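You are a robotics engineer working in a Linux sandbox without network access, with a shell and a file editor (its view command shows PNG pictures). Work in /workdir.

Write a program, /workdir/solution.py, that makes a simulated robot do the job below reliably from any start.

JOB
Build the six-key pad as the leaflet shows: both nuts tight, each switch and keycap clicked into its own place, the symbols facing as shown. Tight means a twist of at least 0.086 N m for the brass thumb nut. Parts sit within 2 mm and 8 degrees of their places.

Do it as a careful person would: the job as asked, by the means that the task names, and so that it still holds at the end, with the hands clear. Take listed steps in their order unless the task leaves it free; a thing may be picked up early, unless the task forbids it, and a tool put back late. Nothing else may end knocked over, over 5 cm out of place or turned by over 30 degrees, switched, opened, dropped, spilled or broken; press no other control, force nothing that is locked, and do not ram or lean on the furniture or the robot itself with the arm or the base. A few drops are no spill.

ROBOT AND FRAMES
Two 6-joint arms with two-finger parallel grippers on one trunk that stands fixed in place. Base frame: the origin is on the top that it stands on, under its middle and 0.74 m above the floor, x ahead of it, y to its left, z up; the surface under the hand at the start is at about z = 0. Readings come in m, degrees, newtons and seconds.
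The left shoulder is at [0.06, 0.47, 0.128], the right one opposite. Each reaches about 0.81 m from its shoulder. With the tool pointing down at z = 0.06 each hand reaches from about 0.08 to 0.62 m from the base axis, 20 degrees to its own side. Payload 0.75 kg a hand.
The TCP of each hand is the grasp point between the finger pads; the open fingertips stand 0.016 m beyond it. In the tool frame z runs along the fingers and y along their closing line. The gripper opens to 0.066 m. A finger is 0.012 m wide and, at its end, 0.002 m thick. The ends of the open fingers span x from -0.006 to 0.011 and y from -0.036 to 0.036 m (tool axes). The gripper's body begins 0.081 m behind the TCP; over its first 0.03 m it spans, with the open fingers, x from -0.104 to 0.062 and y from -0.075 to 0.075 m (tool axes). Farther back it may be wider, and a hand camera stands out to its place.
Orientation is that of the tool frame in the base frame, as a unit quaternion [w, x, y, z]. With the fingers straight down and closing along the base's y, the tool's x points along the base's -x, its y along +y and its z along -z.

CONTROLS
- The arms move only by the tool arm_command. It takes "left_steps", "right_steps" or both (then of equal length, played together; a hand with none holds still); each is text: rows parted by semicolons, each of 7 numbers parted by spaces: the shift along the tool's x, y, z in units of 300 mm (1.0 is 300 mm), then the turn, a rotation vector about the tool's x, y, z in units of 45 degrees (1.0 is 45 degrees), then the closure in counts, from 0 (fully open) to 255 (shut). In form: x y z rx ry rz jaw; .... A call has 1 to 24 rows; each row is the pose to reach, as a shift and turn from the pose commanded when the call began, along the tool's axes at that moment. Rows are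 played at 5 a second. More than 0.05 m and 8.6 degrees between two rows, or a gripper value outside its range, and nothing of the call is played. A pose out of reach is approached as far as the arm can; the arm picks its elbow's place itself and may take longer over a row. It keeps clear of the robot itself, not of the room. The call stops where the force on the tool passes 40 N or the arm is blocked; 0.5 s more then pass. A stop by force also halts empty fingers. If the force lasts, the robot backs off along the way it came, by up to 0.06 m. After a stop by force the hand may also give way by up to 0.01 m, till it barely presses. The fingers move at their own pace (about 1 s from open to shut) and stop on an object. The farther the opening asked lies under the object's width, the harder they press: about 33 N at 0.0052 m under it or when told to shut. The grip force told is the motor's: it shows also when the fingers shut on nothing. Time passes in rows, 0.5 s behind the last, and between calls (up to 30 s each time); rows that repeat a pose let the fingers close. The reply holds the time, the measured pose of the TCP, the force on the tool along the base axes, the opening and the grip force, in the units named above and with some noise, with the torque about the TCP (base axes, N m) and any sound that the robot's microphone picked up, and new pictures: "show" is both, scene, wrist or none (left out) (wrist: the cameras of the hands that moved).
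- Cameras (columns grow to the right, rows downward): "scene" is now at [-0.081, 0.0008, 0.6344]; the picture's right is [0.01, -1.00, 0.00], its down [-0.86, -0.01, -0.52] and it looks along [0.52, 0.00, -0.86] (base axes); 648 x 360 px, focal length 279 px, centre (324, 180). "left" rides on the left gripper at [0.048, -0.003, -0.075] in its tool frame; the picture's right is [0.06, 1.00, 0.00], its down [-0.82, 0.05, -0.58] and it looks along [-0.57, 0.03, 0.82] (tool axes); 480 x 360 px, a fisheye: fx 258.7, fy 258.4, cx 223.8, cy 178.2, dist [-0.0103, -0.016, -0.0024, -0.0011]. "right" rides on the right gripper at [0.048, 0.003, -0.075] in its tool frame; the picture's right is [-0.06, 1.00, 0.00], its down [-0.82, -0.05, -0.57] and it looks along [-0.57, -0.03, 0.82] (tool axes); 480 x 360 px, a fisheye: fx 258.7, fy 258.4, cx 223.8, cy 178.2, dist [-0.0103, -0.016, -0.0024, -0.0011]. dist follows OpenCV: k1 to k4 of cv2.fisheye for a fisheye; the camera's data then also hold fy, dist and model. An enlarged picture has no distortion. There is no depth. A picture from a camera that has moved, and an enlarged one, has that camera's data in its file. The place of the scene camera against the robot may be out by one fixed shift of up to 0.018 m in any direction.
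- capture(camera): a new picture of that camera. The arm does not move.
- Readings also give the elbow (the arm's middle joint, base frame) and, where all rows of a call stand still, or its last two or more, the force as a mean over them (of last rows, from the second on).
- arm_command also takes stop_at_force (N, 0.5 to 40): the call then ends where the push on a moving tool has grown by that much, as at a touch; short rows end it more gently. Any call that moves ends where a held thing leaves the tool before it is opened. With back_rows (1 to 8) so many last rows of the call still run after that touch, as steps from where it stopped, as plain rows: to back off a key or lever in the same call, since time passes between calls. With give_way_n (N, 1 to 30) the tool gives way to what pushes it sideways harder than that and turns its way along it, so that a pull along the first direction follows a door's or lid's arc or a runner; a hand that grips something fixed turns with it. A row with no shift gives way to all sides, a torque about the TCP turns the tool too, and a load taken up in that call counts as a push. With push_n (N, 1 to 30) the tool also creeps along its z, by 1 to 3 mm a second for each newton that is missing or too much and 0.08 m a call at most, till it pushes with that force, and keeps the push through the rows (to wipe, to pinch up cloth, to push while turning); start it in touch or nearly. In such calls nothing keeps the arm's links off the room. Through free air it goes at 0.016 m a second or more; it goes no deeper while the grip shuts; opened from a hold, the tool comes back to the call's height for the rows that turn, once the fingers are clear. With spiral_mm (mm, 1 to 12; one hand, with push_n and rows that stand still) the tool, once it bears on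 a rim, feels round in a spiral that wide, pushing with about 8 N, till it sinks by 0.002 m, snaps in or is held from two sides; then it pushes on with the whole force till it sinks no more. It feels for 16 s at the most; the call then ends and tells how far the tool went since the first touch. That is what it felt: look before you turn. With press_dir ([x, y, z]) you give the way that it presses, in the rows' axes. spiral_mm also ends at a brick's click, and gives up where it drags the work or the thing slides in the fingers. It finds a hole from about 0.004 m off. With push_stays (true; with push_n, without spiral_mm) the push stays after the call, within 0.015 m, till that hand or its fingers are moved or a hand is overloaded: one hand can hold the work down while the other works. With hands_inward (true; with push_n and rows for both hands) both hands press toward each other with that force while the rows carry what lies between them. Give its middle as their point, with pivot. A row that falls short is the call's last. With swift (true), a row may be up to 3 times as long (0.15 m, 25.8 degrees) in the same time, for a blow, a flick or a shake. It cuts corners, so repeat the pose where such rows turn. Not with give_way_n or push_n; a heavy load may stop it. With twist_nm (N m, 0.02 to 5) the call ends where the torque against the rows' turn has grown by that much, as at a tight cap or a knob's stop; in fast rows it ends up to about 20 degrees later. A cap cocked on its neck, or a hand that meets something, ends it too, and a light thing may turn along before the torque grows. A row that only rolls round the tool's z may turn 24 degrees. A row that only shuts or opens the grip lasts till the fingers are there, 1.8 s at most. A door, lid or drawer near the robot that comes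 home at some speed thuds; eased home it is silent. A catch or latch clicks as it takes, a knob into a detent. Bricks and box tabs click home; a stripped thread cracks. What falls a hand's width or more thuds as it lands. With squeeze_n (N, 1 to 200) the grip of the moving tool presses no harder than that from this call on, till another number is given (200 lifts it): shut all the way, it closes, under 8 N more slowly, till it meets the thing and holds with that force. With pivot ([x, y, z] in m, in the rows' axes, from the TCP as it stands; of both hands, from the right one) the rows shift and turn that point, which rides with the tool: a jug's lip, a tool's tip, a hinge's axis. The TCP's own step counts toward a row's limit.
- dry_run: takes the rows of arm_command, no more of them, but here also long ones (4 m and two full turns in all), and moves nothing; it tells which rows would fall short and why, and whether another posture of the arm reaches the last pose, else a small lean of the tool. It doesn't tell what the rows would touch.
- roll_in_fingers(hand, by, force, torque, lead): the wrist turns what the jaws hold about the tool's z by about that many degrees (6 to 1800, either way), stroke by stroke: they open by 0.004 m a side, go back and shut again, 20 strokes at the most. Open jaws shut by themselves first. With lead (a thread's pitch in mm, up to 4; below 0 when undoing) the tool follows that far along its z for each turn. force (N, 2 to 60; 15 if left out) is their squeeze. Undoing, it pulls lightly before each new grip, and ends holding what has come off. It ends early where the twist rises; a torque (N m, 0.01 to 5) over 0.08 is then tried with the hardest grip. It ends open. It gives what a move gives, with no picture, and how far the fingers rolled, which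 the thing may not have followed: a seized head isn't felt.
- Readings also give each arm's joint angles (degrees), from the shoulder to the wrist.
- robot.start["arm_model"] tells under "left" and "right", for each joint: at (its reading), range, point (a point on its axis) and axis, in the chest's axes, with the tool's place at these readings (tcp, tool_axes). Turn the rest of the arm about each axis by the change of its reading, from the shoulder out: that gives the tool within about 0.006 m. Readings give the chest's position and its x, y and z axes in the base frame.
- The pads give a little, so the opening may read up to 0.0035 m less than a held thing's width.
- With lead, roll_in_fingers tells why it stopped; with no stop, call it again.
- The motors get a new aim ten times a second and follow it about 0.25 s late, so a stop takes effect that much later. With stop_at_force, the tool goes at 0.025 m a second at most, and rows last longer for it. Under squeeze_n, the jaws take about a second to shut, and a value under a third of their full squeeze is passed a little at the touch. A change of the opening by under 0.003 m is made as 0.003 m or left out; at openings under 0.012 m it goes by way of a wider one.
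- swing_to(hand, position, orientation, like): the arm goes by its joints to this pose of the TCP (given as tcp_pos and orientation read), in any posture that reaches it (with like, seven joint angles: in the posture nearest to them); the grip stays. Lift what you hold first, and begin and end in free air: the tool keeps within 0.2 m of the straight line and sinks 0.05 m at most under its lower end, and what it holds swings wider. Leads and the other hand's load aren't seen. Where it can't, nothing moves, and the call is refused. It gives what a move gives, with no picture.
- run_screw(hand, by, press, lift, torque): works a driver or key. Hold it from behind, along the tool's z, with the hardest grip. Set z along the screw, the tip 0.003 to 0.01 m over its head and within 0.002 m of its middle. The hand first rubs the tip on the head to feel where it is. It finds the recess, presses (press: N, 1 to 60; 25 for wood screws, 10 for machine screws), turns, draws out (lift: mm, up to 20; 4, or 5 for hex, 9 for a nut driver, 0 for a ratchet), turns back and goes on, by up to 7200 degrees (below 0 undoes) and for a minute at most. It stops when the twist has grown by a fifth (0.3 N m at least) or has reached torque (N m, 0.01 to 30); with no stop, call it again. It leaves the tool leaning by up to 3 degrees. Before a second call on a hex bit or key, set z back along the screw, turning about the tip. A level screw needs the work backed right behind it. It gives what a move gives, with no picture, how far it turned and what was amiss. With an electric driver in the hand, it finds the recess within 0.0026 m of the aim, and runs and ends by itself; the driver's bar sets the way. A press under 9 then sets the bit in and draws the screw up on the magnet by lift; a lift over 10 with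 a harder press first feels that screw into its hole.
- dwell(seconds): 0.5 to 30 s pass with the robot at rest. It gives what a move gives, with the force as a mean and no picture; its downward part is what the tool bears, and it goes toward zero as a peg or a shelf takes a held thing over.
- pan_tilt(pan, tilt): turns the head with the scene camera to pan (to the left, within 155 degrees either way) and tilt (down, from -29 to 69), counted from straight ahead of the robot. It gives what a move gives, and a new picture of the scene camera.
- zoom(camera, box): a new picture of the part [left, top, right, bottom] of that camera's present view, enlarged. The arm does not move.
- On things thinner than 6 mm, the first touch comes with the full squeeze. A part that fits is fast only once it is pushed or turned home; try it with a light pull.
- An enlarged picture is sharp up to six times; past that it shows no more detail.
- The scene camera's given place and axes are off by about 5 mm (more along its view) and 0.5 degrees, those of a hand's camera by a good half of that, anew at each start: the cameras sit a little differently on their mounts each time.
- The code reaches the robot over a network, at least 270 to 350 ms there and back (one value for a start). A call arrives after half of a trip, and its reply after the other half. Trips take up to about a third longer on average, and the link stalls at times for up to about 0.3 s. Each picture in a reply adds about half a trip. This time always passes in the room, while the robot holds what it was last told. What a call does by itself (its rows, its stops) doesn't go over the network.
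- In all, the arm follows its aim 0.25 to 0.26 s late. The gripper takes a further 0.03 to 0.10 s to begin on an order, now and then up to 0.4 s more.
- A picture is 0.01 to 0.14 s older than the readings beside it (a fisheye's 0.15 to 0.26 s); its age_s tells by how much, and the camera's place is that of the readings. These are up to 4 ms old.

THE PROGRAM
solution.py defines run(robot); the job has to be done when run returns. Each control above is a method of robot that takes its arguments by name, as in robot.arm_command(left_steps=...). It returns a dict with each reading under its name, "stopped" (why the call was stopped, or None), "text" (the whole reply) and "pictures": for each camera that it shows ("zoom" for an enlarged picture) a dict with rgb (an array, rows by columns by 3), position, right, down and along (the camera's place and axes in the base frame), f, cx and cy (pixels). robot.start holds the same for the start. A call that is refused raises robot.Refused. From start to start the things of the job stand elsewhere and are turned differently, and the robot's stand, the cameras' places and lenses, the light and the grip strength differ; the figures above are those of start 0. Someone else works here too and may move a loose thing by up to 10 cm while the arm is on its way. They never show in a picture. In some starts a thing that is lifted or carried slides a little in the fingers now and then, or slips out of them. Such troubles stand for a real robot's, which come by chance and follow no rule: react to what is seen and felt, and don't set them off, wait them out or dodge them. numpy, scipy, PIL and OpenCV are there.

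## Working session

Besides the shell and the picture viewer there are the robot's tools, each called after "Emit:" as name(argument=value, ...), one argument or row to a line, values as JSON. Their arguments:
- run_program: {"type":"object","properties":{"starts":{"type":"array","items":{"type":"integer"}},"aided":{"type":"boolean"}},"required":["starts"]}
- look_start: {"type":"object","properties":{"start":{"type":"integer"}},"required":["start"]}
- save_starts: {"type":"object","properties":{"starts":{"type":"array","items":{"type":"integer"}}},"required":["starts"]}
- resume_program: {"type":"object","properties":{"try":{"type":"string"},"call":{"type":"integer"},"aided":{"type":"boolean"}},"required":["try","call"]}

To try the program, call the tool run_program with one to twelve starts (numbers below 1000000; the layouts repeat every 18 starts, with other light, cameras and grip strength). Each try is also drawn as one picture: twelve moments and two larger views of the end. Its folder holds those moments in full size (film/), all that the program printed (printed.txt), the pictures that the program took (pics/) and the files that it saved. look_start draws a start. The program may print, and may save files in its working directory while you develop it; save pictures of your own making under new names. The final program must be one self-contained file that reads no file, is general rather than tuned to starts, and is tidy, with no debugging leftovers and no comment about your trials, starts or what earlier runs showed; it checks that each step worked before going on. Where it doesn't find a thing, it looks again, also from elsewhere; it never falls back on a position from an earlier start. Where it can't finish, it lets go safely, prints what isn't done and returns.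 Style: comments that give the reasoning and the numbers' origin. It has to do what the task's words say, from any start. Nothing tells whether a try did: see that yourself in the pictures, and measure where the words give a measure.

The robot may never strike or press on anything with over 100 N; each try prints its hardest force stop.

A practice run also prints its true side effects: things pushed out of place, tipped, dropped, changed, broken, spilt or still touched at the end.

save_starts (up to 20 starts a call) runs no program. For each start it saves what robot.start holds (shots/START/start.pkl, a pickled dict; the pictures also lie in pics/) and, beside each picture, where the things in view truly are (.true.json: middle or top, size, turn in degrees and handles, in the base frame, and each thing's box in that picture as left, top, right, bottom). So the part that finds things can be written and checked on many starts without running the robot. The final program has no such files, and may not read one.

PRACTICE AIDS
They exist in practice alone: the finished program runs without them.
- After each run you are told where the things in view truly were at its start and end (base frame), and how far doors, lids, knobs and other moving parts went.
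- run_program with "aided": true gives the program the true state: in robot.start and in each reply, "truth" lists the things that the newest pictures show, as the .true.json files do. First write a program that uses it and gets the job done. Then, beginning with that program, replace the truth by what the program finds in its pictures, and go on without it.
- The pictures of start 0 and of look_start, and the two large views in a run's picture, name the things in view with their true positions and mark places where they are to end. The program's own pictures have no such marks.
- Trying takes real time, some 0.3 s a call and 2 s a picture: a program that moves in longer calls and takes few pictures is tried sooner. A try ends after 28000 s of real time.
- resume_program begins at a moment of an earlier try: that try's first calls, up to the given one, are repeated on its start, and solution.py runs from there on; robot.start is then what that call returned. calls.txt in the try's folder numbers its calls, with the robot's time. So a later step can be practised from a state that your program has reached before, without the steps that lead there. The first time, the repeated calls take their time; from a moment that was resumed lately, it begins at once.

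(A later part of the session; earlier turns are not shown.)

```bash
cd /workdir; cat src/e_things.py src/f_survey.py
```

```text
from d_arm import *


# ---------------------------------------------------------------- the things of the job

class Trouble(Exception):
    """A step did not work out; the text says what was seen or felt."""


class Thing:
    """Something on the table. `pose` is where it was last seen, and None while it is missing.

    A part has a `seat` in the pad's frame, and looks the same at so many `turns` about its z.
    """

    def __init__(self, name, shape, seat=None, turns=1):
        self.name, self.shape, self.seat, self.turns = name, shape, seat, turns
        self.pose, self.mounted = None, False

    def lying(self, x, y, yaw, tilted=0.0, level=0.0):
        T = shift(x, y) @ turn("z", yaw) @ turn("y", tilted)
        return shift(z=level - apply(T, self.shape.corners)[:, 2].min()) @ T

    def like(self, T, other):
        """Of the poses that look the same as T, the one nearest to the other."""
        R = T[:3, :3].T @ other[:3, :3]
        yaw = bearing((R[0, 0] + R[1, 1], R[1, 0] - R[0, 1]))
        return T @ turn("z", yaw - wrap(yaw, 360 / self.turns))

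    def facings(self, T):
        """The poses that only a symbol tells from T."""
        return [T]


# For each kind of part: `width` (mm) between the jaws, their `squeeze` (N), the height above its
# seat at which it begins to engage (`entry`), and the tilts at which it can lie (`rests`).

class Board(Thing):
    width, squeeze, rests, middle = 32.0, 25, (0.0,), (0, 0, 0)

    def __init__(self, name, shape, bottom, turns, places, depths):
        super().__init__(name, shape, shift(z=bottom * MM), turns)
        self.entry = (STUD_TOP - bottom) * MM
        self.places, self.depths = places, depths       # where the fingertips may go (x and z, mm)


class Piece(Thing):
    """A nut, switch or keycap. `paint` holds points of its faces that bear its colour.

    To seat it, the fingertips reach down to its height `tips`; else they pinch it at its `middle`.
    """

    def __init__(self, name, shape, seat, turns, colour):
        super().__init__(name, shape, seat, turns)
        self.colour = np.array(colour, float)

    def guesses(self, point, level, tumbled, step):
        """Poses with the middle over a point, every `step` degrees."""
        poses = []
        for tilted in self.rests if tumbled else self.rests[:1]:
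            for yaw in np.arange(0, 360 if tilted % 180 else self.repeat, step):
                T = self.lying(0, 0, yaw, tilted, level)
                poses.append(shift(*(point - apply(T, self.middle))[:2]) @ T)
        return poses


class Nut(Piece):
    width, squeeze, entry, rests, repeat = 18.0, 20, (STUD_TOP - PLATE_TOP) * MM, (0.0, 90.0), 1
    middle, tips, blank = (0, 0, 7.5 * MM), 4 * MM, nut_shape()
    paint = np.r_[ring(6, NUT_HEIGHT, n=12), ring(8.9, 8, n=12)] * MM


class Switch(Piece):
    width, squeeze, entry, rests, repeat = 15.0, 25, 4.9 * MM, (101.0, 32.0, 138.0), 90
    middle, tips, blank = (0, 0, 0.6 * MM), 2.5 * MM, switch_shape()
    paint = np.array([apply(turn("z", a), (7.02, y, 3.9)) for a in range(0, 360, 90) for y in range(-4, 5, 2)]) * MM


class Cap(Piece):
    width, squeeze, entry, rests, repeat = 17.5, 25, (STEM_TOP - HOUSING_TOP) * MM, (0.0, 96.5, 180.0), 90
    middle, tips, blank = (0, 0, 5.5 * MM), 3 * MM, cap_shape([])
    paint = np.r_[rect(12, 12, CAP_HEIGHT), ring(6.5, CAP_HEIGHT, n=4), ring(8.38, 5.5, n=4)] * MM

    def facings(self, T):
        return [T @ turn("z", yaw) for yaw in range(0, 360 // self.turns, 90)]


# Keys from left to right, as in the leaflet, with their colours where the table's grey is 100.
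SWITCHES = {"red": (104, 33, 31), "yellow": (114, 94, 28), "blue": (32, 51, 94),
            "brown": (67, 41, 31), "green": (31, 79, 47), "purple": (69, 40, 87)}
CAPS = {"white": (147, 141, 136), "teal": (27, 88, 86), "grey": (75, 76, 77),
        "orange": (137, 73, 30), "black": (27, 28, 27), "pink": (146, 98, 114)}
BRASS = (87, 61, 21)


def kit():
    """The parts in the order of the leaflet's steps, each with its seat in the pad's frame."""
    top = PLATE_TOP * MM
    # The board's tab begins at x = -26, and the plate comes to lie on the board.
    parts = [Board("circuit board", board_shape(), SEAT_Z, 1, (0, -14, 14, 28, 42, 56), (-2, -1, 0, 0.6)),
             Board("switch plate", plate_shape(), SEAT_Z + BOARD_THICK, 2, (0, -14, 14, -28, 28, -42, 42, -56, 56), (1.2, 2.4))]
    parts += [Nut(side + " thumb nut", Nut.blank, shift(x * MM, 0, top), 360, BRASS)
              for side, x in zip(("left", "right"), STUD_X)]
    parts += [Switch(name + " switch", Switch.blank, shift(x * MM, 0, top), 4, colour)
              for (name, colour), x in zip(SWITCHES.items(), KEY_X)]
    parts += [Cap(name + " keycap", cap_shape(SYMBOLS[name]), shift(x * MM, 0, top + HOUSING_TOP * MM),
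                  {"orange": 4, "black": 2, "pink": 4}.get(name, 1), colour)
              for (name, colour), x in zip(CAPS.items(), KEY_X)]
    return parts


def robot_shape(start):
    """The robot's parts that stand on the table: both arms' feet and the camera's mast."""
    s = Shape().solid(ring(52, 0, n=12), ring(52, 50, n=12)).solid(ring(42, 50, n=12), ring(42, 92, n=12))
    s.solid(ring(21, 92, n=12), ring(24, 400, -70, n=12))
    for side in ("left", "right"):
        x, y, _ = Chain(start, side).points[0] / MM
        s.solid(*(np.r_[rect(204, 90, z, x, y), rect(90, 204, z, x, y)] for z in (0, 20)))
        s.solid(ring(68, 20, x, y, 12), ring(68, 85, x, y, 12))
        s.solid(*(rect(140, 110, z, x - 150, y) for z in (0, 70)))
    return s


class Room:
    """All that is known of the table and the things on it."""

    def __init__(self, start):
        self.robot = Thing("robot", robot_shape(start))
        self.robot.pose = np.eye(4)
        self.leaflet, self.tray = Thing("leaflet", leaflet_shape()), Thing("tray", tray_shape(), turns=2)
        self.stands = [Thing("stand", stand_shape(), turns=2) for _ in range(2)]
        self.base, self.parts = Thing("base", base_shape()), kit()

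    def things(self, *but):
        for part in self.parts:
            if part.mounted and self.base.pose is not None:
                part.pose = self.base.pose @ part.seat
        everything = [self.robot, self.leaflet, self.tray, *self.stands, self.base, *self.parts]
        return [thing for thing in everything if thing.pose is not None and thing not in but]

    def pad(self):
        """The base with what has been mounted on it, as one shape."""
        shape = Shape().add(self.base.shape)
        for part in self.parts:
            if part.mounted:
                shape.add(part.shape, part.seat)
        return shape

    def screen(self, point, radius, *but):
        """What may hide something within `radius` of a point."""
        screen = Shape()
        for thing in self.things(*but):
            if thing.shape.clearance(apply(inverse(thing.pose), [point]))[0] < radius + 0.04:
                screen.add(thing.shape, thing.pose, edges=False)
        return screen

    def clearance(self, points, *but, limit=0.03):
        """How far each point stays from all things but the given ones, up to `limit`."""
        gaps = np.full(len(points), limit)
        for thing in self.things(*but):
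            local = apply(inverse(thing.pose), points)
            corners = thing.shape.corners
            close = ((local > corners.min(0) - limit) & (local < corners.max(0) + limit)).all(1)
            if close.any():
                gaps[close] = np.minimum(gaps[close], thing.shape.clearance(local[close]))
        return gaps
from e_things import *


# ---------------------------------------------------------------- finding things on the table

TABLE = (-0.08, 0.64), (-0.52, 0.52)    # the part of the table that the arms can reach (x, y)


def top_view(whole, tiles=(), grain=0.7 * MM):
    """Redraws pictures taken from one place as if that camera had looked straight down."""
    eye = whole.pose[:3, 3]
    xs, ys = (np.arange(high - grain / 2, low, -grain) for low, high in TABLE)
    ground = np.stack(np.broadcast_arrays(xs[:, None], ys, 0.0), -1).reshape(-1, 3)
    rgb = np.zeros((len(xs), len(ys), 3), np.float32)
    for picture in (whole, *tiles):
        pixels = picture.project(ground).astype(np.float32)
        seen = picture.inside(pixels, 2).reshape(rgb.shape[:2])
        layer = cv2.remap(picture.rgb, pixels.reshape(*seen.shape, 2), None, cv2.INTER_LINEAR,
                          borderMode=cv2.BORDER_REPLICATE)
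        if picture is whole:
            rgb[:] = first = layer
        elif seen.any():
            # Each enlarged picture has an exposure of its own.
            rgb[seen] = layer[seen] * (first[seen].mean(0) / (layer[seen].mean(0) + 1e-3))
    return Picture(dict(rgb=rgb.clip(0, 255).astype(np.uint8), position=eye, right=(0, -1, 0), down=(-1, 0, 0),
                        along=(0, 0, -1), f=eye[2] / grain, cx=(TABLE[1][1] - eye[1]) / grain,
                        cy=(TABLE[0][1] - eye[0]) / grain))


def cover(view, things, margin=2):
    """Which pixels show one of the things, or lie within `margin` pixels of one."""
    mask = np.zeros(view.rgb.shape[:2], np.uint8)
    for thing in things:
        for corners in thing.shape.hulls:
            points = apply(thing.pose, corners)
            points[:, 2] = points[:, 2].clip(None, view.pose[2, 3] - 0.03)
            cv2.fillConvexPoly(mask, cv2.convexHull(view.project(points).round().astype(np.int32)), 1)
    return cv2.dilate(mask, np.ones((2 * margin + 1,) * 2, np.uint8))


def table_colour(view, things):
    """The bare table's colour at each pixel: the median over 12 cm, large things left out."""
    rgb = view.rgb.copy()
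    taken = cover(view, things, 6) > 0
    rgb[taken] = np.median(rgb[~taken][::17], axis=0)
    small = cv2.medianBlur(cv2.resize(rgb, None, fx=1 / 8, fy=1 / 8, interpolation=cv2.INTER_AREA), 21)
    return cv2.resize(small, rgb.shape[1::-1]).astype(np.float32) + 1


def find_large(view, thing, shape, taken, prior, level=0.0, rolls=(0,), pitches=(0,)):
    """The best fit of a large thing anywhere in a top view, but on the things already `taken`."""
    middle = shift(*np.mean(TABLE, axis=1), level)
    grain = view.grain(middle[:3, 3])
    # With steps of 4 degrees, the ends of these things are off by 3 mm at the most.
    edges = EdgeMap(view, 3 * MM / grain, 0.45 / grain, cover(view, taken))
    found = [(*edges.slide(shape, middle @ turn("z", yaw) @ turn("x", roll)), roll)
             for yaw in range(0, 360 // thing.turns, 4) for roll in rolls[::2]]
    places = []
    for _, T, roll in sorted(found, key=lambda found: -found[0]):
        T = T @ turn("x", -roll)
        if len(places) < 4 and all(distance(T, other) > 0.02 or angle(T, other) > 15 for other in places):
            places.append(T)
    return max((search(view.around(T[:3, 3], shape.radius + 0.05), shape,
                       [swivel(T, yaw) @ turn("y", pitch) @ turn("x", roll)
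                        for yaw in range(-6, 7, 2) for roll in rolls for pitch in pitches],
                       0.025, 1.2 * MM, prior) for T in places), key=lambda fit: fit.share)


def find_stand(view, stand, room):
    """Boards hide most of a stand's edges, so it is found as a dark patch of its size."""
    shade = (view.smooth / table_colour(view, room.things())).mean(2)
    dark = np.clip(0.62 - shade, -0.15, 0.15) * (1 - cover(view, room.things())) * (1 - cover(view, [room.robot], 35))
    dark = cv2.resize(dark.astype(np.float32), None, fx=1 / 3, fy=1 / 3, interpolation=cv2.INTER_AREA)
    best = 0.0, None
    for yaw in range(0, 180, 3):
        patch = np.zeros((91, 91), np.float32)
        for extra, value in ((8, -1), (0, 1)):
            corners = apply(turn("z", yaw), rect(131 + extra, 54 + extra, 0) * MM)
            cv2.fillConvexPoly(patch, np.round(45 - corners[:, 1::-1] / 3 / view.grain((0, 0, 0))).astype(np.int32), value)
        _, merit, _, pixel = cv2.minMaxLoc(cv2.filter2D(dark, -1, patch, borderType=cv2.BORDER_CONSTANT))
        if merit > best[0]:
            best = merit, stand.lying(*view.on_level(np.multiply(pixel, 3) + 1, 4 * MM)[0, :2], yaw)
    if best[0] < 15:        # a quarter of a stand scores about 50
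        return None
    T = best[1]
    return search(view.around(T[:3, 3], 0.12), stand.shape, [swivel(T, yaw) for yaw in range(-4, 5, 2)], 8 * MM, MM,
                  resting(MM, 0.3), room.screen(T[:3, 3], 0.07)).pose


def unexplained(view, room):
    """The middles of the patches of edges that no known thing accounts for, strongest first."""
    root = 8 * np.sqrt(view.smooth + 8)
    slope = ((cv2.Sobel(root, -1, 1, 0) ** 2 + cv2.Sobel(root, -1, 0, 1) ** 2) / 64).sum(2)
    edges = slope ** 2 / (slope ** 2 + 12.0 ** 2)
    for thing in room.things(room.robot):
        for pixel in Outline(view, thing.shape, thing.pose, 2).pixels:
            cv2.circle(edges, pixel.round().astype(int).tolist(), 4, 0, -1)
    edges *= 1 - cover(view, [t for t in room.things() if t in (room.robot, room.leaflet) or t in room.parts], 3)
    density = cv2.GaussianBlur(edges, (0, 0), 6.5 * MM / view.grain((0, 0, 0)))
    while True:
        _, peak, _, pixel = cv2.minMaxLoc(density)
        if peak < 0.05:
            return
        yield pixel
        cv2.circle(density, pixel, round(0.02 / view.grain((0, 0, 0))), 0, -1)


def colour_seen(view, table, piece, T):
    paint = piece.paint[~piece.blank.hides(piece.paint, apply(inverse(T), view.pose[:3, 3]))]
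    u, v = np.clip(view.project(apply(T, paint)), 0, (view.width - 1, view.height - 1)).round().astype(int).T
    return np.median(100 * view.smooth[v, u] / table[v, u], axis=0)


def colour_misfit(seen, own):
    """About 1 or less for a match, and over 1.5 for the nearest other colour. Shade spares the hue."""
    (light, chroma), (own_light, own_chroma) = ((c.mean(), c - c.mean()) for c in (seen + 1, own))
    vivid, own_vivid = np.linalg.norm(chroma) / light, np.linalg.norm(own_chroma) / own_light
    hue = np.arccos(np.clip(unit(chroma) @ unit(own_chroma), -1, 1)) / DEG * min(1, own_vivid / 0.3) ** 2
    return float(np.linalg.norm([hue / 12, (vivid - own_vivid) / (0.12 + 0.3 * own_vivid),
                                 np.log(light / own_light) / 0.25]))


def find_pieces(view, room, pieces, tumbled):
    """Fits a nut, a switch and a cap to each patch, and shares the patches out by fit and colour.

    Pieces lie in their likeliest pose unless they may have `tumbled`.
    """
    table = table_colour(view, room.things())
    costs, poses, known = [], [], []
    for pixel in islice(unexplained(view, room), len(pieces) + 10):
        ray = np.concatenate([view.on_level(pixel, z * MM) for z in range(40, -1, -1)])
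        level = max(ray[room.clearance(ray) < 0, 2], default=0.0)
        point = view.on_level(pixel, level + 7 * MM)[0]
        patch, screen, tried = view.around(point, 0.04), room.screen(point, 0.02), {}
        for piece in pieces:
            if type(piece) not in tried:
                guesses = [T for z in {0.0, level} for T in piece.guesses(point, z, tumbled, 15)]
                fit = search(patch, piece.blank, guesses, 12 * MM, 0.8 * MM, resting(MM, 1.5), screen)
                twice = any(kind is type(piece) and distance(T, fit.pose) < 5 * MM for kind, T in known)
                known.append((type(piece), fit.pose))
                tried[type(piece)] = fit.pose, colour_seen(view, table, piece, fit.pose), 4 * (1 - fit.share + twice)
        found = [tried[type(piece)] for piece in pieces]
        costs.append([cost + colour_misfit(colour, piece.colour) for piece, (_, colour, cost) in zip(pieces, found)])
        poses.append([T for T, _, _ in found])
    costs = np.reshape(costs, (-1, len(pieces))).clip(None, 3.5)
    for i, k in zip(*linear_sum_assignment(costs)):
        if costs[i, k] < 3.5:
            piece, T = pieces[k], poses[i][k]
            piece.pose = search_closely(view.around(T[:3, 3], 0.03), piece.shape, piece.facings(T), 3 * MM, 0.7 * MM,
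                                        resting(MM, 1.5), room.screen(T[:3, 3], 0.02), tries=4).pose


def still_there(view, room, thing):
    """Whether a top view shows a thing within a few millimetres of where it was."""
    shape = room.pad() if thing is room.base else thing.shape
    point, own = thing.pose[:3, 3], [part for part in room.parts if part.mounted]
    patch = view.around(point, shape.radius + 0.02)
    if min(patch.width, patch.height) < 20:
        return False
    fit = search(patch, shape, [thing.pose], 5 * MM, MM, near(3 * MM, 3), room.screen(point, shape.radius, thing, *own))
    if isinstance(thing, Piece):
        colour = colour_seen(view, table_colour(view, room.things()), thing, fit.pose)
        return fit.share > 0.6 and colour_misfit(colour, thing.colour) < 2
    return fit.share > 0.6


def find_fixtures(view, room, head):
    """Finds the leaflet, the base and the tray. The last two tell the camera's height and tilt."""
    guesses = [shift(0.48) @ turn("z", yaw) for yaw in range(-30, 31, 2)]
    room.leaflet.pose = search(view, room.leaflet.shape, guesses, 0.2, 3 * MM, resting(6 * MM, 0.5)).pose
    head.sightings = []
    for thing in (room.base, room.tray):
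        thing.pose = None
        fit = find_large(view, thing, thing.shape, room.things(), resting(10 * MM, 1))
        if fit.share > 0.55:
            thing.pose = fit.pose
            head.sightings.append(Sighting(head, inverse(head.correction) @ view.pose, thing, view, fit))
    if room.base.pose is None:
        raise Trouble("the scene camera shows no base")
    calibrate(head.sightings)
    change = head.viewpoint(head.sightings[0].stance) @ inverse(view.pose)
    view.pose, room.leaflet.pose = change @ view.pose, change @ room.leaflet.pose


def find_missing(view, room, tumbled):
    """Looks all over a top view for the things that have no pose."""
    if room.base.pose is None:
        loose = [thing for thing in room.things() if not thing.mounted]
        fit = find_large(view, room.base, room.pad(), loose, resting(MM, 0.3))
        room.base.pose = fit.pose if fit.share > 0.55 else None
    for board in room.parts[1::-1]:
        if board.pose is None and not board.mounted:
            # Half off its stand, a board leans by up to 35 degrees across and 8 along.
            fit = find_large(view, board, board.shape, [t for t in room.things() if t not in room.stands],
                             resting(30 * MM, 15), 8 * MM, (-30, -15, 0, 15, 30), (-6, 0, 6))
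            board.pose = fit.pose if fit.share > 0.65 else None
    for stand in room.stands:
        if stand.pose is None:
            stand.pose = find_stand(view, stand, room)
    pieces = [piece for piece in room.parts[2:] if piece.pose is None and not piece.mounted]
    if pieces:
        find_pieces(view, room, pieces, tumbled)


# ---------------------------------------------------------------- calibration

class Sighting:
    """A fit of a landmark (a thing that lies flat on the table) by a camera that stood at `stance`."""

    def __init__(self, camera, stance, landmark, picture, fit):
        self.camera, self.stance, self.landmark = camera, stance, landmark
        self.view = inverse(picture.pose) @ fit.pose
        self.root = 3 * np.linalg.cholesky(fit.information + np.eye(6)).T

    def misfit(self, T):
        return self.root @ to_vector(inverse(self.camera.viewpoint(self.stance) @ self.view) @ T)


def calibrate(sightings):
    """Finds the errors of the cameras and arms, and the landmarks' places, that best fit all sightings.

    Returns each sighting's misfit in standard deviations.
    """
    cameras, marks = (list(dict.fromkeys(getattr(s, name) for s in sightings)) for name in ("camera", "landmark"))
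    starts = [mark.lying(*mark.pose[:2, 3], bearing(mark.pose[:3, 0])) for mark in marks]
    ends = np.cumsum([len(camera.ERRORS) for camera in cameras])

    def misfits(x):
        *errors, places = np.split(x, ends)
        for camera, sizes in zip(cameras, errors):
            camera.set_errors(sizes * camera.ERRORS)
        for mark, T, (dx, dy, yaw) in zip(marks, starts, places.reshape(-1, 3)):
            mark.pose = shift(dx * 0.1, dy * 0.1) @ swivel(pose(T[:3, :3], (*T[:2, 3], 0)), yaw * 10)
        return np.array([s.misfit(s.landmark.pose) for s in sightings])

    x, weights = np.zeros(ends[-1] + 3 * len(marks)), np.ones((len(sightings), 1))
    for _ in range(6):
        now, unity = misfits(x), np.eye(len(x))
        J = np.stack([((misfits(x + step * 1e-5) - now) * weights).ravel() / 1e-5 for step in unity], 1)
        x = x - np.linalg.solve(J.T @ J + unity, J.T @ (now * weights).ravel() + x)
        sizes = np.sqrt((misfits(x) ** 2).mean(1))
        weights = 1 / np.sqrt(1 + (sizes[:, None] / 2) ** 2)
    return sizes


class Head:
    """The scene camera. It is turned once and then stays, so that one correction holds for it."""

    ERRORS = np.r_[[10 * MM] * 3, [0.5 * DEG] * 3]

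    def __init__(self, robot):
        self.robot, self.correction, self.centre = robot, np.eye(4), np.eye(4)
        self.sightings = []

    def set_errors(self, x):
        self.correction = self.centre @ from_vector(x) @ inverse(self.centre)

    def viewpoint(self, given):
        return self.correction @ given

    def view(self):
        """A top view of the table, from enlarged pictures that each hold about 0.45 by 0.25 m."""
        whole = Picture(self.robot.capture(camera="scene")["pictures"]["scene"])
        self.centre = shift(*whole.pose[:3, 3])
        size, tile = np.array([whole.width, whole.height]), np.array([176, 98])
        pixels = whole.project([(x, y, 0) for x in (-0.05, 0.56) for y in (-0.48, 0.48)])
        low, high = pixels.min(0).clip(0, size), pixels.max(0).clip(0, size)
        us, vs = (np.linspace(a, b - t, int(np.ceil((b - a) / (t - 4)))) for a, b, t in zip(low, high, tile))
        tiles = [Picture(self.robot.zoom(camera="scene", box=[u, v, u + tile[0], v + tile[1]])["pictures"]["zoom"])
                 for v in vs for u in us]
        for picture in (whole, *tiles):
            picture.pose = self.viewpoint(picture.pose)
        return top_view(whole, tiles)
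```

```bash
cd /workdir; cat src/g_hand.py src/h_plan.py
```

```text
from f_survey import *


# ---------------------------------------------------------------- one hand: moving, gripping, looking

FULL_GAP = 66.0                         # mm, at a closure of 0 counts
TIPS = shift(3.4 * MM, 0, 15.8 * MM)    # the fingers' ends, from the TCP
WRIST = 0.215                           # from the fingers' ends back to the wrist's middle
FINGER, GRIPPER = finger_body(), gripper_body()


class Hand:
    """An arm with its gripper and camera.

    The readings come from the motors and are off by millimetres and degrees, so two chains
    are kept: `told` is what the robot believes, `chain` is calibrated with the camera. Poses
    outside this class are the calibrated ones.
    """

    # How large each error tends to be: joint zeros (degrees), the arm's stand, the fingers.
    ERRORS = np.r_[0.8, 0.7, 0.7, 2.3, 1.0, 3.0, [2.5 * MM] * 3, [0.5 * DEG] * 3,
                   0.5 * MM, 0.5 * MM, 1.2 * MM, [0.3 * DEG] * 3]

    def __init__(self, robot, side, room):
        self.robot, self.side, self.room = robot, side, room
        self.told, self.chain = Chain(robot.start, side), Chain(robot.start, side)
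        self.shoulder = self.told.points[1]
        self.lens = Picture(robot.start["pictures"][side])
        self.camera = inverse(self.told.home @ TIPS) @ self.lens.pose
        self.chain.flange = TIPS
        self.opening = FULL_GAP
        self.held, self.grasp = None, None      # the part in the fingers, and its pose in the tool's frame
        self.heard = ""
        self.note(robot.start)
        self.order, self.adrift = reading(robot.start, side), True

    def set_errors(self, x):
        self.chain.offsets = x[:6]
        self.chain.mount = shift(*self.shoulder) @ from_vector(x[6:12]) @ shift(*-self.shoulder)
        self.chain.flange = TIPS @ from_vector(x[12:])

    def viewpoint(self, q):
        return self.chain.tool(q) @ self.camera

    @property
    def pose(self):
        return self.chain.tool(self.q)

    def note(self, reply):
        angles = np.array(reply[self.side + "_joint angles"])[JOINTS]
        finer = self.told.solve(reading(reply, self.side), angles)
        self.q = angles if finer is None or np.abs(finer - angles).max() > 1 else finer
        self.gap, self.moved = reply[self.side + "_finger_gap"] / MM, True
        self.force = np.array(reply[self.side + "_wrist_force"])
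        self.torque = np.array(reply[self.side + "_wrist_torque"])
        self.heard += "".join(line for line in reply["text"].splitlines() if line.startswith("heard"))
        return reply

    # ---- what is within reach, and what is in the way

    def stretch(self, goal):
        return float(np.linalg.norm(apply(goal, (0, 0, -WRIST)) - self.shoulder))

    def headroom(self, q):
        return float(np.minimum(q - self.told.limits[:, 0], self.told.limits[:, 1] - q).min())

    def joints(self, goal):
        """Joint angles for a pose, with the elbow up and the wrist bent down, or None."""
        if self.stretch(goal) > 0.603:      # upper arm and forearm together are 0.606 m long
            return None
        toward = apply(goal, (0, 0, -WRIST)) - self.shoulder
        q = np.array([self.told.axes[0, 2] * bearing(toward), 20.0, 55, 0, 100, 0])
        home, _, axes = self.chain.frames(q)
        q[5] = to_vector(goal @ inverse(home))[3:] @ axes[5] / DEG
        q = self.chain.solve(goal, q)
        if q is None:
            return None
        q = wrap(q)
        return q if self.headroom(q) > 3 and q[2] > 12 and q[4] > 15 else None

    def clearance(self, poses, gap, *but, load=None):
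        """The least room that the gripper, and the points `load` in it, have at these poses.

        Places are less certain far from the fingertips, so the hull grows by 6 % of that distance.
        """
        finger = FINGER + (0, gap / 2 * MM, 0)
        points = np.r_[finger, finger * (1, -1, 1), GRIPPER, np.zeros((0, 3)) if load is None else load]
        radii = -0.06 * points[:, 2].clip(None, 0)
        points, radii = np.r_[points, [(0, 0, -z) for z in (0.15, 0.18, 0.21, 0.23)]], np.r_[radii, [0.05] * 4]
        placed = [apply(T, points) for T in poses]
        # The forearm runs from the wrist toward the elbow, roughly level.
        placed = [np.r_[p, p[-2] + np.outer((0.05, 0.1, 0.15, 0.2), unit((self.shoulder - p[-2]) * (1, 1, 0)))]
                  for p in placed]
        placed, radii = np.concatenate(placed), np.tile(np.r_[radii, [0.045] * 4], len(poses))
        return float((self.room.clearance(placed, *but, limit=0.07) - radii).min()), float((placed[:, 2] - radii).min())

    # ---- moving

    def anchor(self):
        """Rows count from the last order, which a stop leaves unknown: gives a known one again."""
        order = self.told.tool(self.q - self.told.slack(self.q)[0])
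        x, y, z, w = Rotation.from_matrix(order[:3, :3]).as_quat()
        try:
            self.note(self.robot.swing_to(hand=self.side, position=order[:3, 3].tolist(), orientation=[w, x, y, z]))
        except self.robot.Refused:
            return
        self.order, self.adrift = order, False

    def play(self, poses, may_stop=False, **options):
        """Plays up to 24 poses, as the robot counts them, as rows."""
        closure = round(255 * (1 - self.opening / FULL_GAP))
        steps = [to_vector(inverse(self.order) @ T) / ((0.3,) * 3 + (45 * DEG,) * 3) for T in poses]
        rows = ";".join(" ".join(f"{v:.6f}" for v in step) + f" {closure}" for step in steps)
        reply = self.note(self.robot.arm_command(**{self.side + "_steps": rows}, **options))
        self.order = poses[-1]
        if reply["stopped"]:
            self.order, self.adrift = reading(reply, self.side), True
            if not may_stop:
                raise Trouble(reply["stopped"])
        return reply["stopped"]

    def send(self, orders, **options):
        """Plays joint orders as rows, each within a row's limits of 0.05 m and 8.6 degrees."""
        poses, last = [], self.order
        for goal in map(self.told.tool, orders):
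            n = int(max(distance(last, goal) / 0.047, angle(last, goal) / 8.3)) + 1
            step = to_vector(inverse(last) @ goal)
            poses += [last @ from_vector(step * i / n) for i in range(1, n + 1)]
            last = goal
        for i in range(0, len(poses), 24):
            stopped = self.play(poses[i:i + 24], **options)
            if stopped:
                return stopped
        return None

    def follow(self, path, **options):
        """Leads the joints along a path, ordering ahead of it by their sag and friction."""
        orders, last = [], self.q
        for q in path:
            sag, friction = self.told.slack(q)
            orders.append(q - sag + friction * np.clip((q - last) / 0.1, -1, 1))
            last = q
        return self.send(orders, **options)

    def line(self, goal, step):
        """The joint path of a straight move, `step` metres a row."""
        start = self.pose
        n = int(max(distance(start, goal) / step, angle(start, goal) / 6)) + 1
        twist, path = to_vector(inverse(start) @ goal), [self.q]
        for i in range(1, n + 1):
            q = self.chain.solve(start @ from_vector(twist * i / n), path[-1])
            if q is None or self.headroom(q) < 0:
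                raise Trouble("a straight move leaves the arm's reach")
            path.append(q)
        return path[1:]

    def glide(self, goal, step=0.012, **options):
        return self.follow(self.line(goal, step), **options)

    def raised(self, q, height):
        """Joint angles with the fingertips lifted to a height, drawn inward where the reach asks for it."""
        T = self.chain.tool(q)
        if T[2, 3] >= height:
            return q
        inward = unit((self.shoulder - T[:3, 3]) * (1, 1, 0))
        for back in (0, 0.015, 0.04, -0.03):
            goal = shift(*inward * back + (0, 0, height - T[2, 3])) @ T
            lifted = self.chain.solve(goal, q) if self.stretch(goal) < 0.6 else None
            if lifted is not None and self.headroom(lifted) > 1 and lifted[4] > 10:
                return lifted
        return q - (0, (height - T[2, 3]) / 0.4 / DEG, 0, 0, 0, 0)

    def routes(self, end):
        """Ways to the joint angles `end` as lists of corners, the shortest first."""
        if distance(self.pose, self.chain.tool(end)) < 0.05:
            yield [end]
        for height in (0.06, 0.085, 0.12):
            yield [self.raised(self.q, height), self.raised(end, height), end]
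        # With the arm drawn in to 0.33 m, the gripper can turn clear of the mast and the leaflet.
        for height in (0.06, 0.1):
            start, stop = self.raised(self.q, height), self.raised(end, height)
            yield [start, np.array([start[0], -4, 92, 0, 92, start[5]]), np.array([stop[0], -4, 92, 0, 92, stop[5]]), stop, end]

    def travel(self, goal, margin=0.012):
        """Goes to a pose by the first way that keeps `margin` from all things, or the roomiest."""
        end = self.joints(goal)
        if end is None:
            raise Trouble("a pose is out of reach")
        load = None if self.held is None else apply(self.grasp, self.held.shape.samples(6 * MM))
        gap = max(self.gap, self.opening)

        def room(path):
            return min(self.clearance([self.chain.tool(q) for q in path], gap, self.held, load=load))

        enough, best = min(margin, room([self.q]), room([end])) - MM, (-1.0, None)
        for corners in self.routes(end):
            path, fine = [], []
            for a, b in zip([self.q] + corners, corners):
                span = distance(self.chain.tool(a), self.chain.tool(b)) / 0.035
                n = int(max(span, angle(self.chain.tool(a), self.chain.tool(b)) / 8, np.abs(b - a).max() / 7)) + 1
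                # The arm is two rows late, so a corner is held that long.
                path += list(np.linspace(a, b, n + 1)[1:]) + [b] * 2 * bool(np.abs(b - a).max() > 0.5)
                fine += list(np.linspace(a, b, 2 * n + 1)[1:])
            best = max(best, (room(fine), path), key=lambda way: way[0])
            if best[0] >= enough:
                break
        if best[0] < min(enough, 2 * MM) - MM:
            raise Trouble("there is no free way")
        if self.adrift:
            self.anchor()
        self.follow(best[1])

    def park(self):
        """Beside the work, where the arm hides nothing from the scene camera."""
        goal = shift(0.3, 0.96 * self.shoulder[1], 0.19) @ DOWN
        if distance(self.pose, goal) > 0.03:
            self.travel(goal)

    def settle(self, goal, across=0.6 * MM, upright=0.8 * MM, points=((0, 0, 0),), tries=6):
        """Corrects the pose till the given points of the tool are where they should be.

        The joints stick and slip by 0.1 to 0.2 degrees, so each try lands anew within about 0.5 mm.
        """
        for attempt in range(tries + 1):
            self.rest()
            miss = apply(goal, points) - apply(self.pose, points)
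            good = np.linalg.norm(miss[:, :2], axis=1).max() < across and np.abs(miss[:, 2]).max() < upright
            if good or attempt == tries:
                return good
            self.glide(goal)

    def press(self, goal, *newtons, **options):
        """Bears straight down at `goal` with each force for a row.

        The soft joints are springs: each is ordered ahead by what its share of the force bends it.
        An order that simply lies deeper would also shove sideways, by half as much.
        """
        q = self.chain.solve(goal, self.q)
        if q is None:
            raise Trouble("a pose is out of reach")
        sag, friction = self.told.slack(q)
        levers = -self.chain.jacobian(q)[1][2] / DEG * (0, 1, 1, 0, 0, 0)
        return self.send([q - sag + (friction * np.sign(levers) + GIVE * levers * force) * (force > 0)
                          for force in newtons], **options)

    def hold(self, rows=1, **options):
        """Repeats the last order, as while the fingers move."""
        return self.play([self.order] * rows, **options)

    def roll(self, degrees, step=23.0, **options):
        """Turns the wrist's last joint alone, so that the rest of the arm stays put."""
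        n = int(abs(degrees) / step) + 1
        # A row's turn is told from the call's start, so a call keeps under half a turn.
        for rows in np.array_split(np.arange(n), max(n // 24, abs(degrees) // 170) + 1):
            stopped = self.play([self.order @ turn("z", degrees / n * (i + 1)) for i in range(len(rows))], **options)
            if stopped:
                return stopped
        return None

    def open(self, gap):
        self.opening, self.held = min(gap, FULL_GAP), None
        self.hold(may_stop=True)

    def grip(self, newtons):
        self.opening = 0.0
        self.hold(squeeze_n=newtons)

    # ---- looking

    def rest(self):
        """Lets the arm come to a stand: it creeps on for a moment after a move."""
        if self.moved:
            self.note(self.robot.dwell(seconds=0.5))
        self.moved = False

    def look(self, points=None, margin=0.0):
        """The whole view, or an enlarged one of the points (sharp up to six times: 80 pixels)."""
        self.rest()
        viewpoint = self.viewpoint(self.q)
        if points is None:
            picture = Picture(self.robot.capture(camera=self.side)["pictures"][self.side])
        else:
            seen = apply(inverse(viewpoint), points)
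            pixels, size = self.lens.pixels(seen), np.array([self.lens.width, self.lens.height])
            low, high = pixels.min(0).clip(0, size), pixels.max(0).clip(0, size)
            half = np.clip((high - low).max() / 2 + margin * self.lens.focal[0] / np.linalg.norm(seen.mean(0)), 40, 150)
            middle = np.clip((low + high) / 2, half + 1, size - half - 1)
            box = np.r_[middle - half, middle + half].tolist()
            picture = Picture(self.robot.zoom(camera=self.side, box=box)["pictures"]["zoom"])
        picture.pose = viewpoint
        return picture

    def screen(self, point, radius, *but):
        """What may hide something within `radius` of a point: the fingers, their load and other things."""
        screen = self.room.screen(point, radius, self.held, *but).add(finger_screen(self.gap), self.pose, edges=False)
        if self.held is not None and self.held not in but:
            screen.add(self.held.shape, self.pose @ self.grasp, edges=False)
        return screen

    def find_fingers(self):
        """The camera sits about 3 mm off its given place; the fingers' outline shows where."""
        fingers = finger_shape(self.gap)
        picture = self.look(apply(self.pose, fingers.edges[:, :3]), 0.02)
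        picture.pose = self.camera
        guesses = [shift(*self.camera[:3, 2] * depth * MM) for depth in range(-8, 9, 2)]
        fit = search(picture, fingers, guesses, 10 * MM, 0.6 * MM, lambda _, T: near(3 * MM, 0.3)(np.eye(4), T))
        if fit.share > 0.75:
            self.camera = inverse(fit.pose) @ self.camera
        return fit.share > 0.75
from g_hand import *


# ---------------------------------------------------------------- choosing grasps and places

BACK = 0.03             # the hand comes in along its fingers from this far
EXTRA_MOVE = 4.0        # what it is worth to save putting a part down once more, in units of strain()
UPRIGHT = 45            # a piece that tilts less than this can be taken as it is to be seated


class Grasp:
    """A way for a hand to hold a part: the tool's pose in the part's frame, and the jaws' opening (mm)."""

    def __init__(self, hand, purpose, tool, opening, cost):
        self.hand, self.purpose, self.tool, self.opening, self.cost = hand, purpose, tool, opening, cost


def next_rest(part, tilted):
    """The pose, one step nearer to upright, to lay a piece down in."""
    return max((rest for rest in part.rests if rest < tilted - 20), default=0.0)


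def holds(part, T, purpose):
    """Tool poses in the part's frame, each with a cost, for a part at pose T.

    To "seat" it, the fingers lie along its axis. To "move" it, they come from above. To "roll" a
    lying piece over, they lean toward its top, so that leaning the other way stands it up.
    """
    if isinstance(part, Board):
        across = np.arcsin(T[2, 1]) / DEG
        for x, (i, z), lean, flip in product(part.places, enumerate(part.depths), (0, 12, -12, 24, -24), (0, 180)):
            for roll in (0,) if abs(across) < 10 else (0, -across / 2):
                tips = shift(x * MM, 0, (z + 2 * abs(np.sin(lean * DEG))) * MM)
                yield ((x / 35) ** 2 + (lean / 12) ** 2 + i * 0.7 + abs(roll) / 8,
                       tips @ turn("x", roll) @ turn("y", lean) @ turn("z", flip) @ DOWN)
        return
    first = bearing(T[2, :2]) if isinstance(part, Nut) and tilt(T) > UPRIGHT else 0
    for yaw in first + np.arange(0, 360, 30 if isinstance(part, Nut) and tilt(T) < UPRIGHT else 90):
        facing = turn("z", yaw)
        up = (T @ facing)[2, :3]
        if abs(up[1]) > 0.35:
            continue
        tilted = np.arctan2(-up[0], up[2]) / DEG
        if purpose == "seat":
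            # A nut sits on the axis of the wrist's roll, and the others in the middle of the pads.
            aside, leans = (-TIPS[0, 3], (0,)) if isinstance(part, Nut) else (0, (0, 10, -10, 20, -20))
            for lean in leans:
                tips = shift(aside, 0, part.tips + 5 * MM * abs(np.sin(lean * DEG)))
                yield (lean / 8) ** 2, facing @ tips @ turn("y", lean) @ DOWN
            continue
        for lean in (0, 12, -12, 24, -24, 36, -36) if purpose == "move" else np.sign(tilted) * np.array([42, 37, 32]):
            # The camera's side of the gripper can go lower than the bracket's.
            after = lean - tilted + np.sign(tilted) * next_rest(part, abs(tilted))
            cost = (lean / 20) ** 2 if purpose == "move" else ((lean + after + 12) / 12) ** 2
            yield cost, facing @ shift(*part.middle) @ turn("y", lean - tilted) @ DOWN @ shift(z=2 * MM)


def strain(hand, goal, gap, part, way=None):
    """How awkward a tool pose is: about 0 for an easy one, and infinite where it can't be had.

    The hand comes along its fingers, or straight down by `way` metres.
    """
    before = goal @ shift(z=-BACK) if way is None else shift(z=way) @ goal
    if max(hand.stretch(goal), hand.stretch(before)) > 0.602:
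        return np.inf
    room, height = hand.clearance([goal, pose(goal[:3, :3], (goal[:3, 3] + before[:3, 3]) / 2), before], gap, part)
    if room < 0.4 * MM or height < -0.3 * MM:
        return np.inf
    q = hand.joints(goal)
    if q is None or hand.joints(before) is None:
        return np.inf
    excess = np.array([(hand.stretch(goal) - 0.53) / 0.028, (40 - q[4]) / 10, abs(q[3]) / 70, abs(q[5]) / 250,
                       (10 - hand.headroom(q)) / 4, (4 * MM - room) / (1.8 * MM), (0.6 * MM - height) / MM])
    return float((excess.clip(0) ** 2).sum())


def seat_pose(hand, part, tool, pad):
    """The least awkward of the like-looking seat poses for a part held by `tool`, and its strain."""
    best = np.inf, None
    for k in range(min(part.turns, 12)):
        seat = pad @ part.seat @ turn("z", k * 360 / min(part.turns, 12))
        goal = seat @ tool
        if isinstance(part, Nut):
            cost = strain(hand, goal, part.width + 9, part, 0.02) if hand.stretch(goal) < 0.6 else np.inf
        elif abs(goal[:3, 1] @ pad[:3, 1]) > 0.7:       # the jaws close across the row, where there is room
            cost = strain(hand, goal, part.width + 7, part, part.entry + 0.012)
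        else:
            continue
        best = min(best, (cost, seat), key=lambda found: found[0])
    return best


def best_grasp(hands, part, T, purpose, limit=np.inf):
    """The least costly grasp of a part at pose T, or None."""
    best = None
    for cost, tool in sorted(holds(part, T, purpose), key=lambda hold: hold[0]):
        for hand in hands:
            for spare in (12, 8, 5):        # mm by which the jaws open wider than the part
                total = cost + (12 - spare) / 5
                if total >= limit:
                    break
                total += strain(hand, T @ tool, part.width + spare, part)
                if total < limit and purpose == "seat":
                    total += seat_pose(hand, part, tool, hand.room.base.pose)[0]
                if total < limit:
                    best, limit = Grasp(hand, purpose, tool, part.width + spare, total), total
    return best


def seating_costs(hands, part):
    """For each hand, the least that seating a part costs it, however well the part lies."""
    return {hand: min(cost + seat_pose(hand, part, tool, hand.room.base.pose)[0]
                      for cost, tool in sorted(holds(part, np.eye(4), "seat"), key=lambda hold: hold[0])[:24])
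            for hand in hands}


def next_grasp(hands, part, T, limit=np.inf):
    """The grasp that takes a part at pose T a step on toward its seat, or None."""
    return best_grasp(hands, part, T, "seat" if tilt(T) < UPRIGHT else "roll", limit)


def choose_grasp(hands, part):
    """Takes a part a step on if that is easy enough, and else moves it to a better place first."""
    least = min(seating_costs(hands, part).values())
    if least == np.inf:
        raise Trouble("neither hand can reach its seat")
    onward = next_grasp(hands, part, part.pose)
    if onward is not None and onward.cost < EXTRA_MOVE + least * (onward.purpose == "seat"):
        return onward
    aside = best_grasp(hands, part, part.pose, "move")
    if onward is not None and (aside is None or onward.cost < aside.cost + EXTRA_MOVE + least * (onward.purpose == "seat")):
        return onward
    return aside


def free_spots(hand, taker, part):
    """Bare places on the table that both hands reach, the best first."""
    xs, ys = np.meshgrid(np.arange(0.06, 0.47, 0.01), np.arange(-0.3, 0.301, 0.01))
    points = np.c_[xs.ravel(), ys.ravel(), np.full(xs.size, 2 * MM)]
    room = hand.room.clearance(points, part, limit=0.06)
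    costs = ((0.06 - room) / 0.02) ** 2 + np.linalg.norm(points - hand.pose[:3, 3], axis=1) / 0.25
    for arm in (hand, taker):
        reach = np.linalg.norm(points - arm.shoulder, axis=1)
        costs += ((reach - 0.53).clip(0) / 0.028) ** 2 + ((0.36 - reach).clip(0) / 0.05) ** 2
    costs[room < 0.02] = np.inf
    while costs.min() < 30:
        best = points[costs.argmin()]
        yield best
        costs[np.linalg.norm(points - best, axis=1) < 0.025] = np.inf


def choose_spot(hands, hand, roll):
    """A pose on the table for the part in the hand, from which the next step is easy; or None."""
    part, tool = hand.held, inverse(hand.grasp)
    seating = seating_costs(hands, part)
    taker = min(hands, key=lambda other: seating[other] - (other is hand))
    # The part is laid down by a turn about the jaws' closing line.
    now = hand.pose @ hand.grasp
    closing = bearing(tool[:2, 1])
    facing = turn("z", closing - 90 - (0 if isinstance(part, Nut) else wrap(closing, 90)))
    up = (now @ facing)[2, :3]
    tilted = np.arctan2(-up[0], up[2]) / DEG
    rest = next_rest(part, tilt(part.pose)) if roll else min(part.rests, key=lambda rest: abs(rest - tilt(part.pose)))
    best, limit, outline = None, np.inf, part.shape.samples(8 * MM)
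    for tried, spot in enumerate(islice(free_spots(hand, taker, part), 40)):
        for yaw in range(0, 360, 15 if isinstance(part, Board) else 30):
            T = part.lying(*spot[:2], yaw, np.copysign(rest, tilted)) @ inverse(facing)
            room = hand.room.clearance(apply(T, outline), part).min()
            cost = tried * 0.2 + (max(0, 0.014 - room) / 0.005) ** 2 if room > 4 * MM else np.inf
            if cost < limit:
                cost += strain(hand, T @ tool, part.width + 10, part, 0.02)
            onward = next_grasp([taker], part, T, min(limit - cost, 15 + seating[taker])) if cost < limit else None
            if cost < limit:
                cost += 50 if onward is None else onward.cost
            if cost < limit:
                best, limit = T, cost
        if limit < tried * 0.5 + 1 + seating[taker] * (rest < UPRIGHT):
            break
    return best
```

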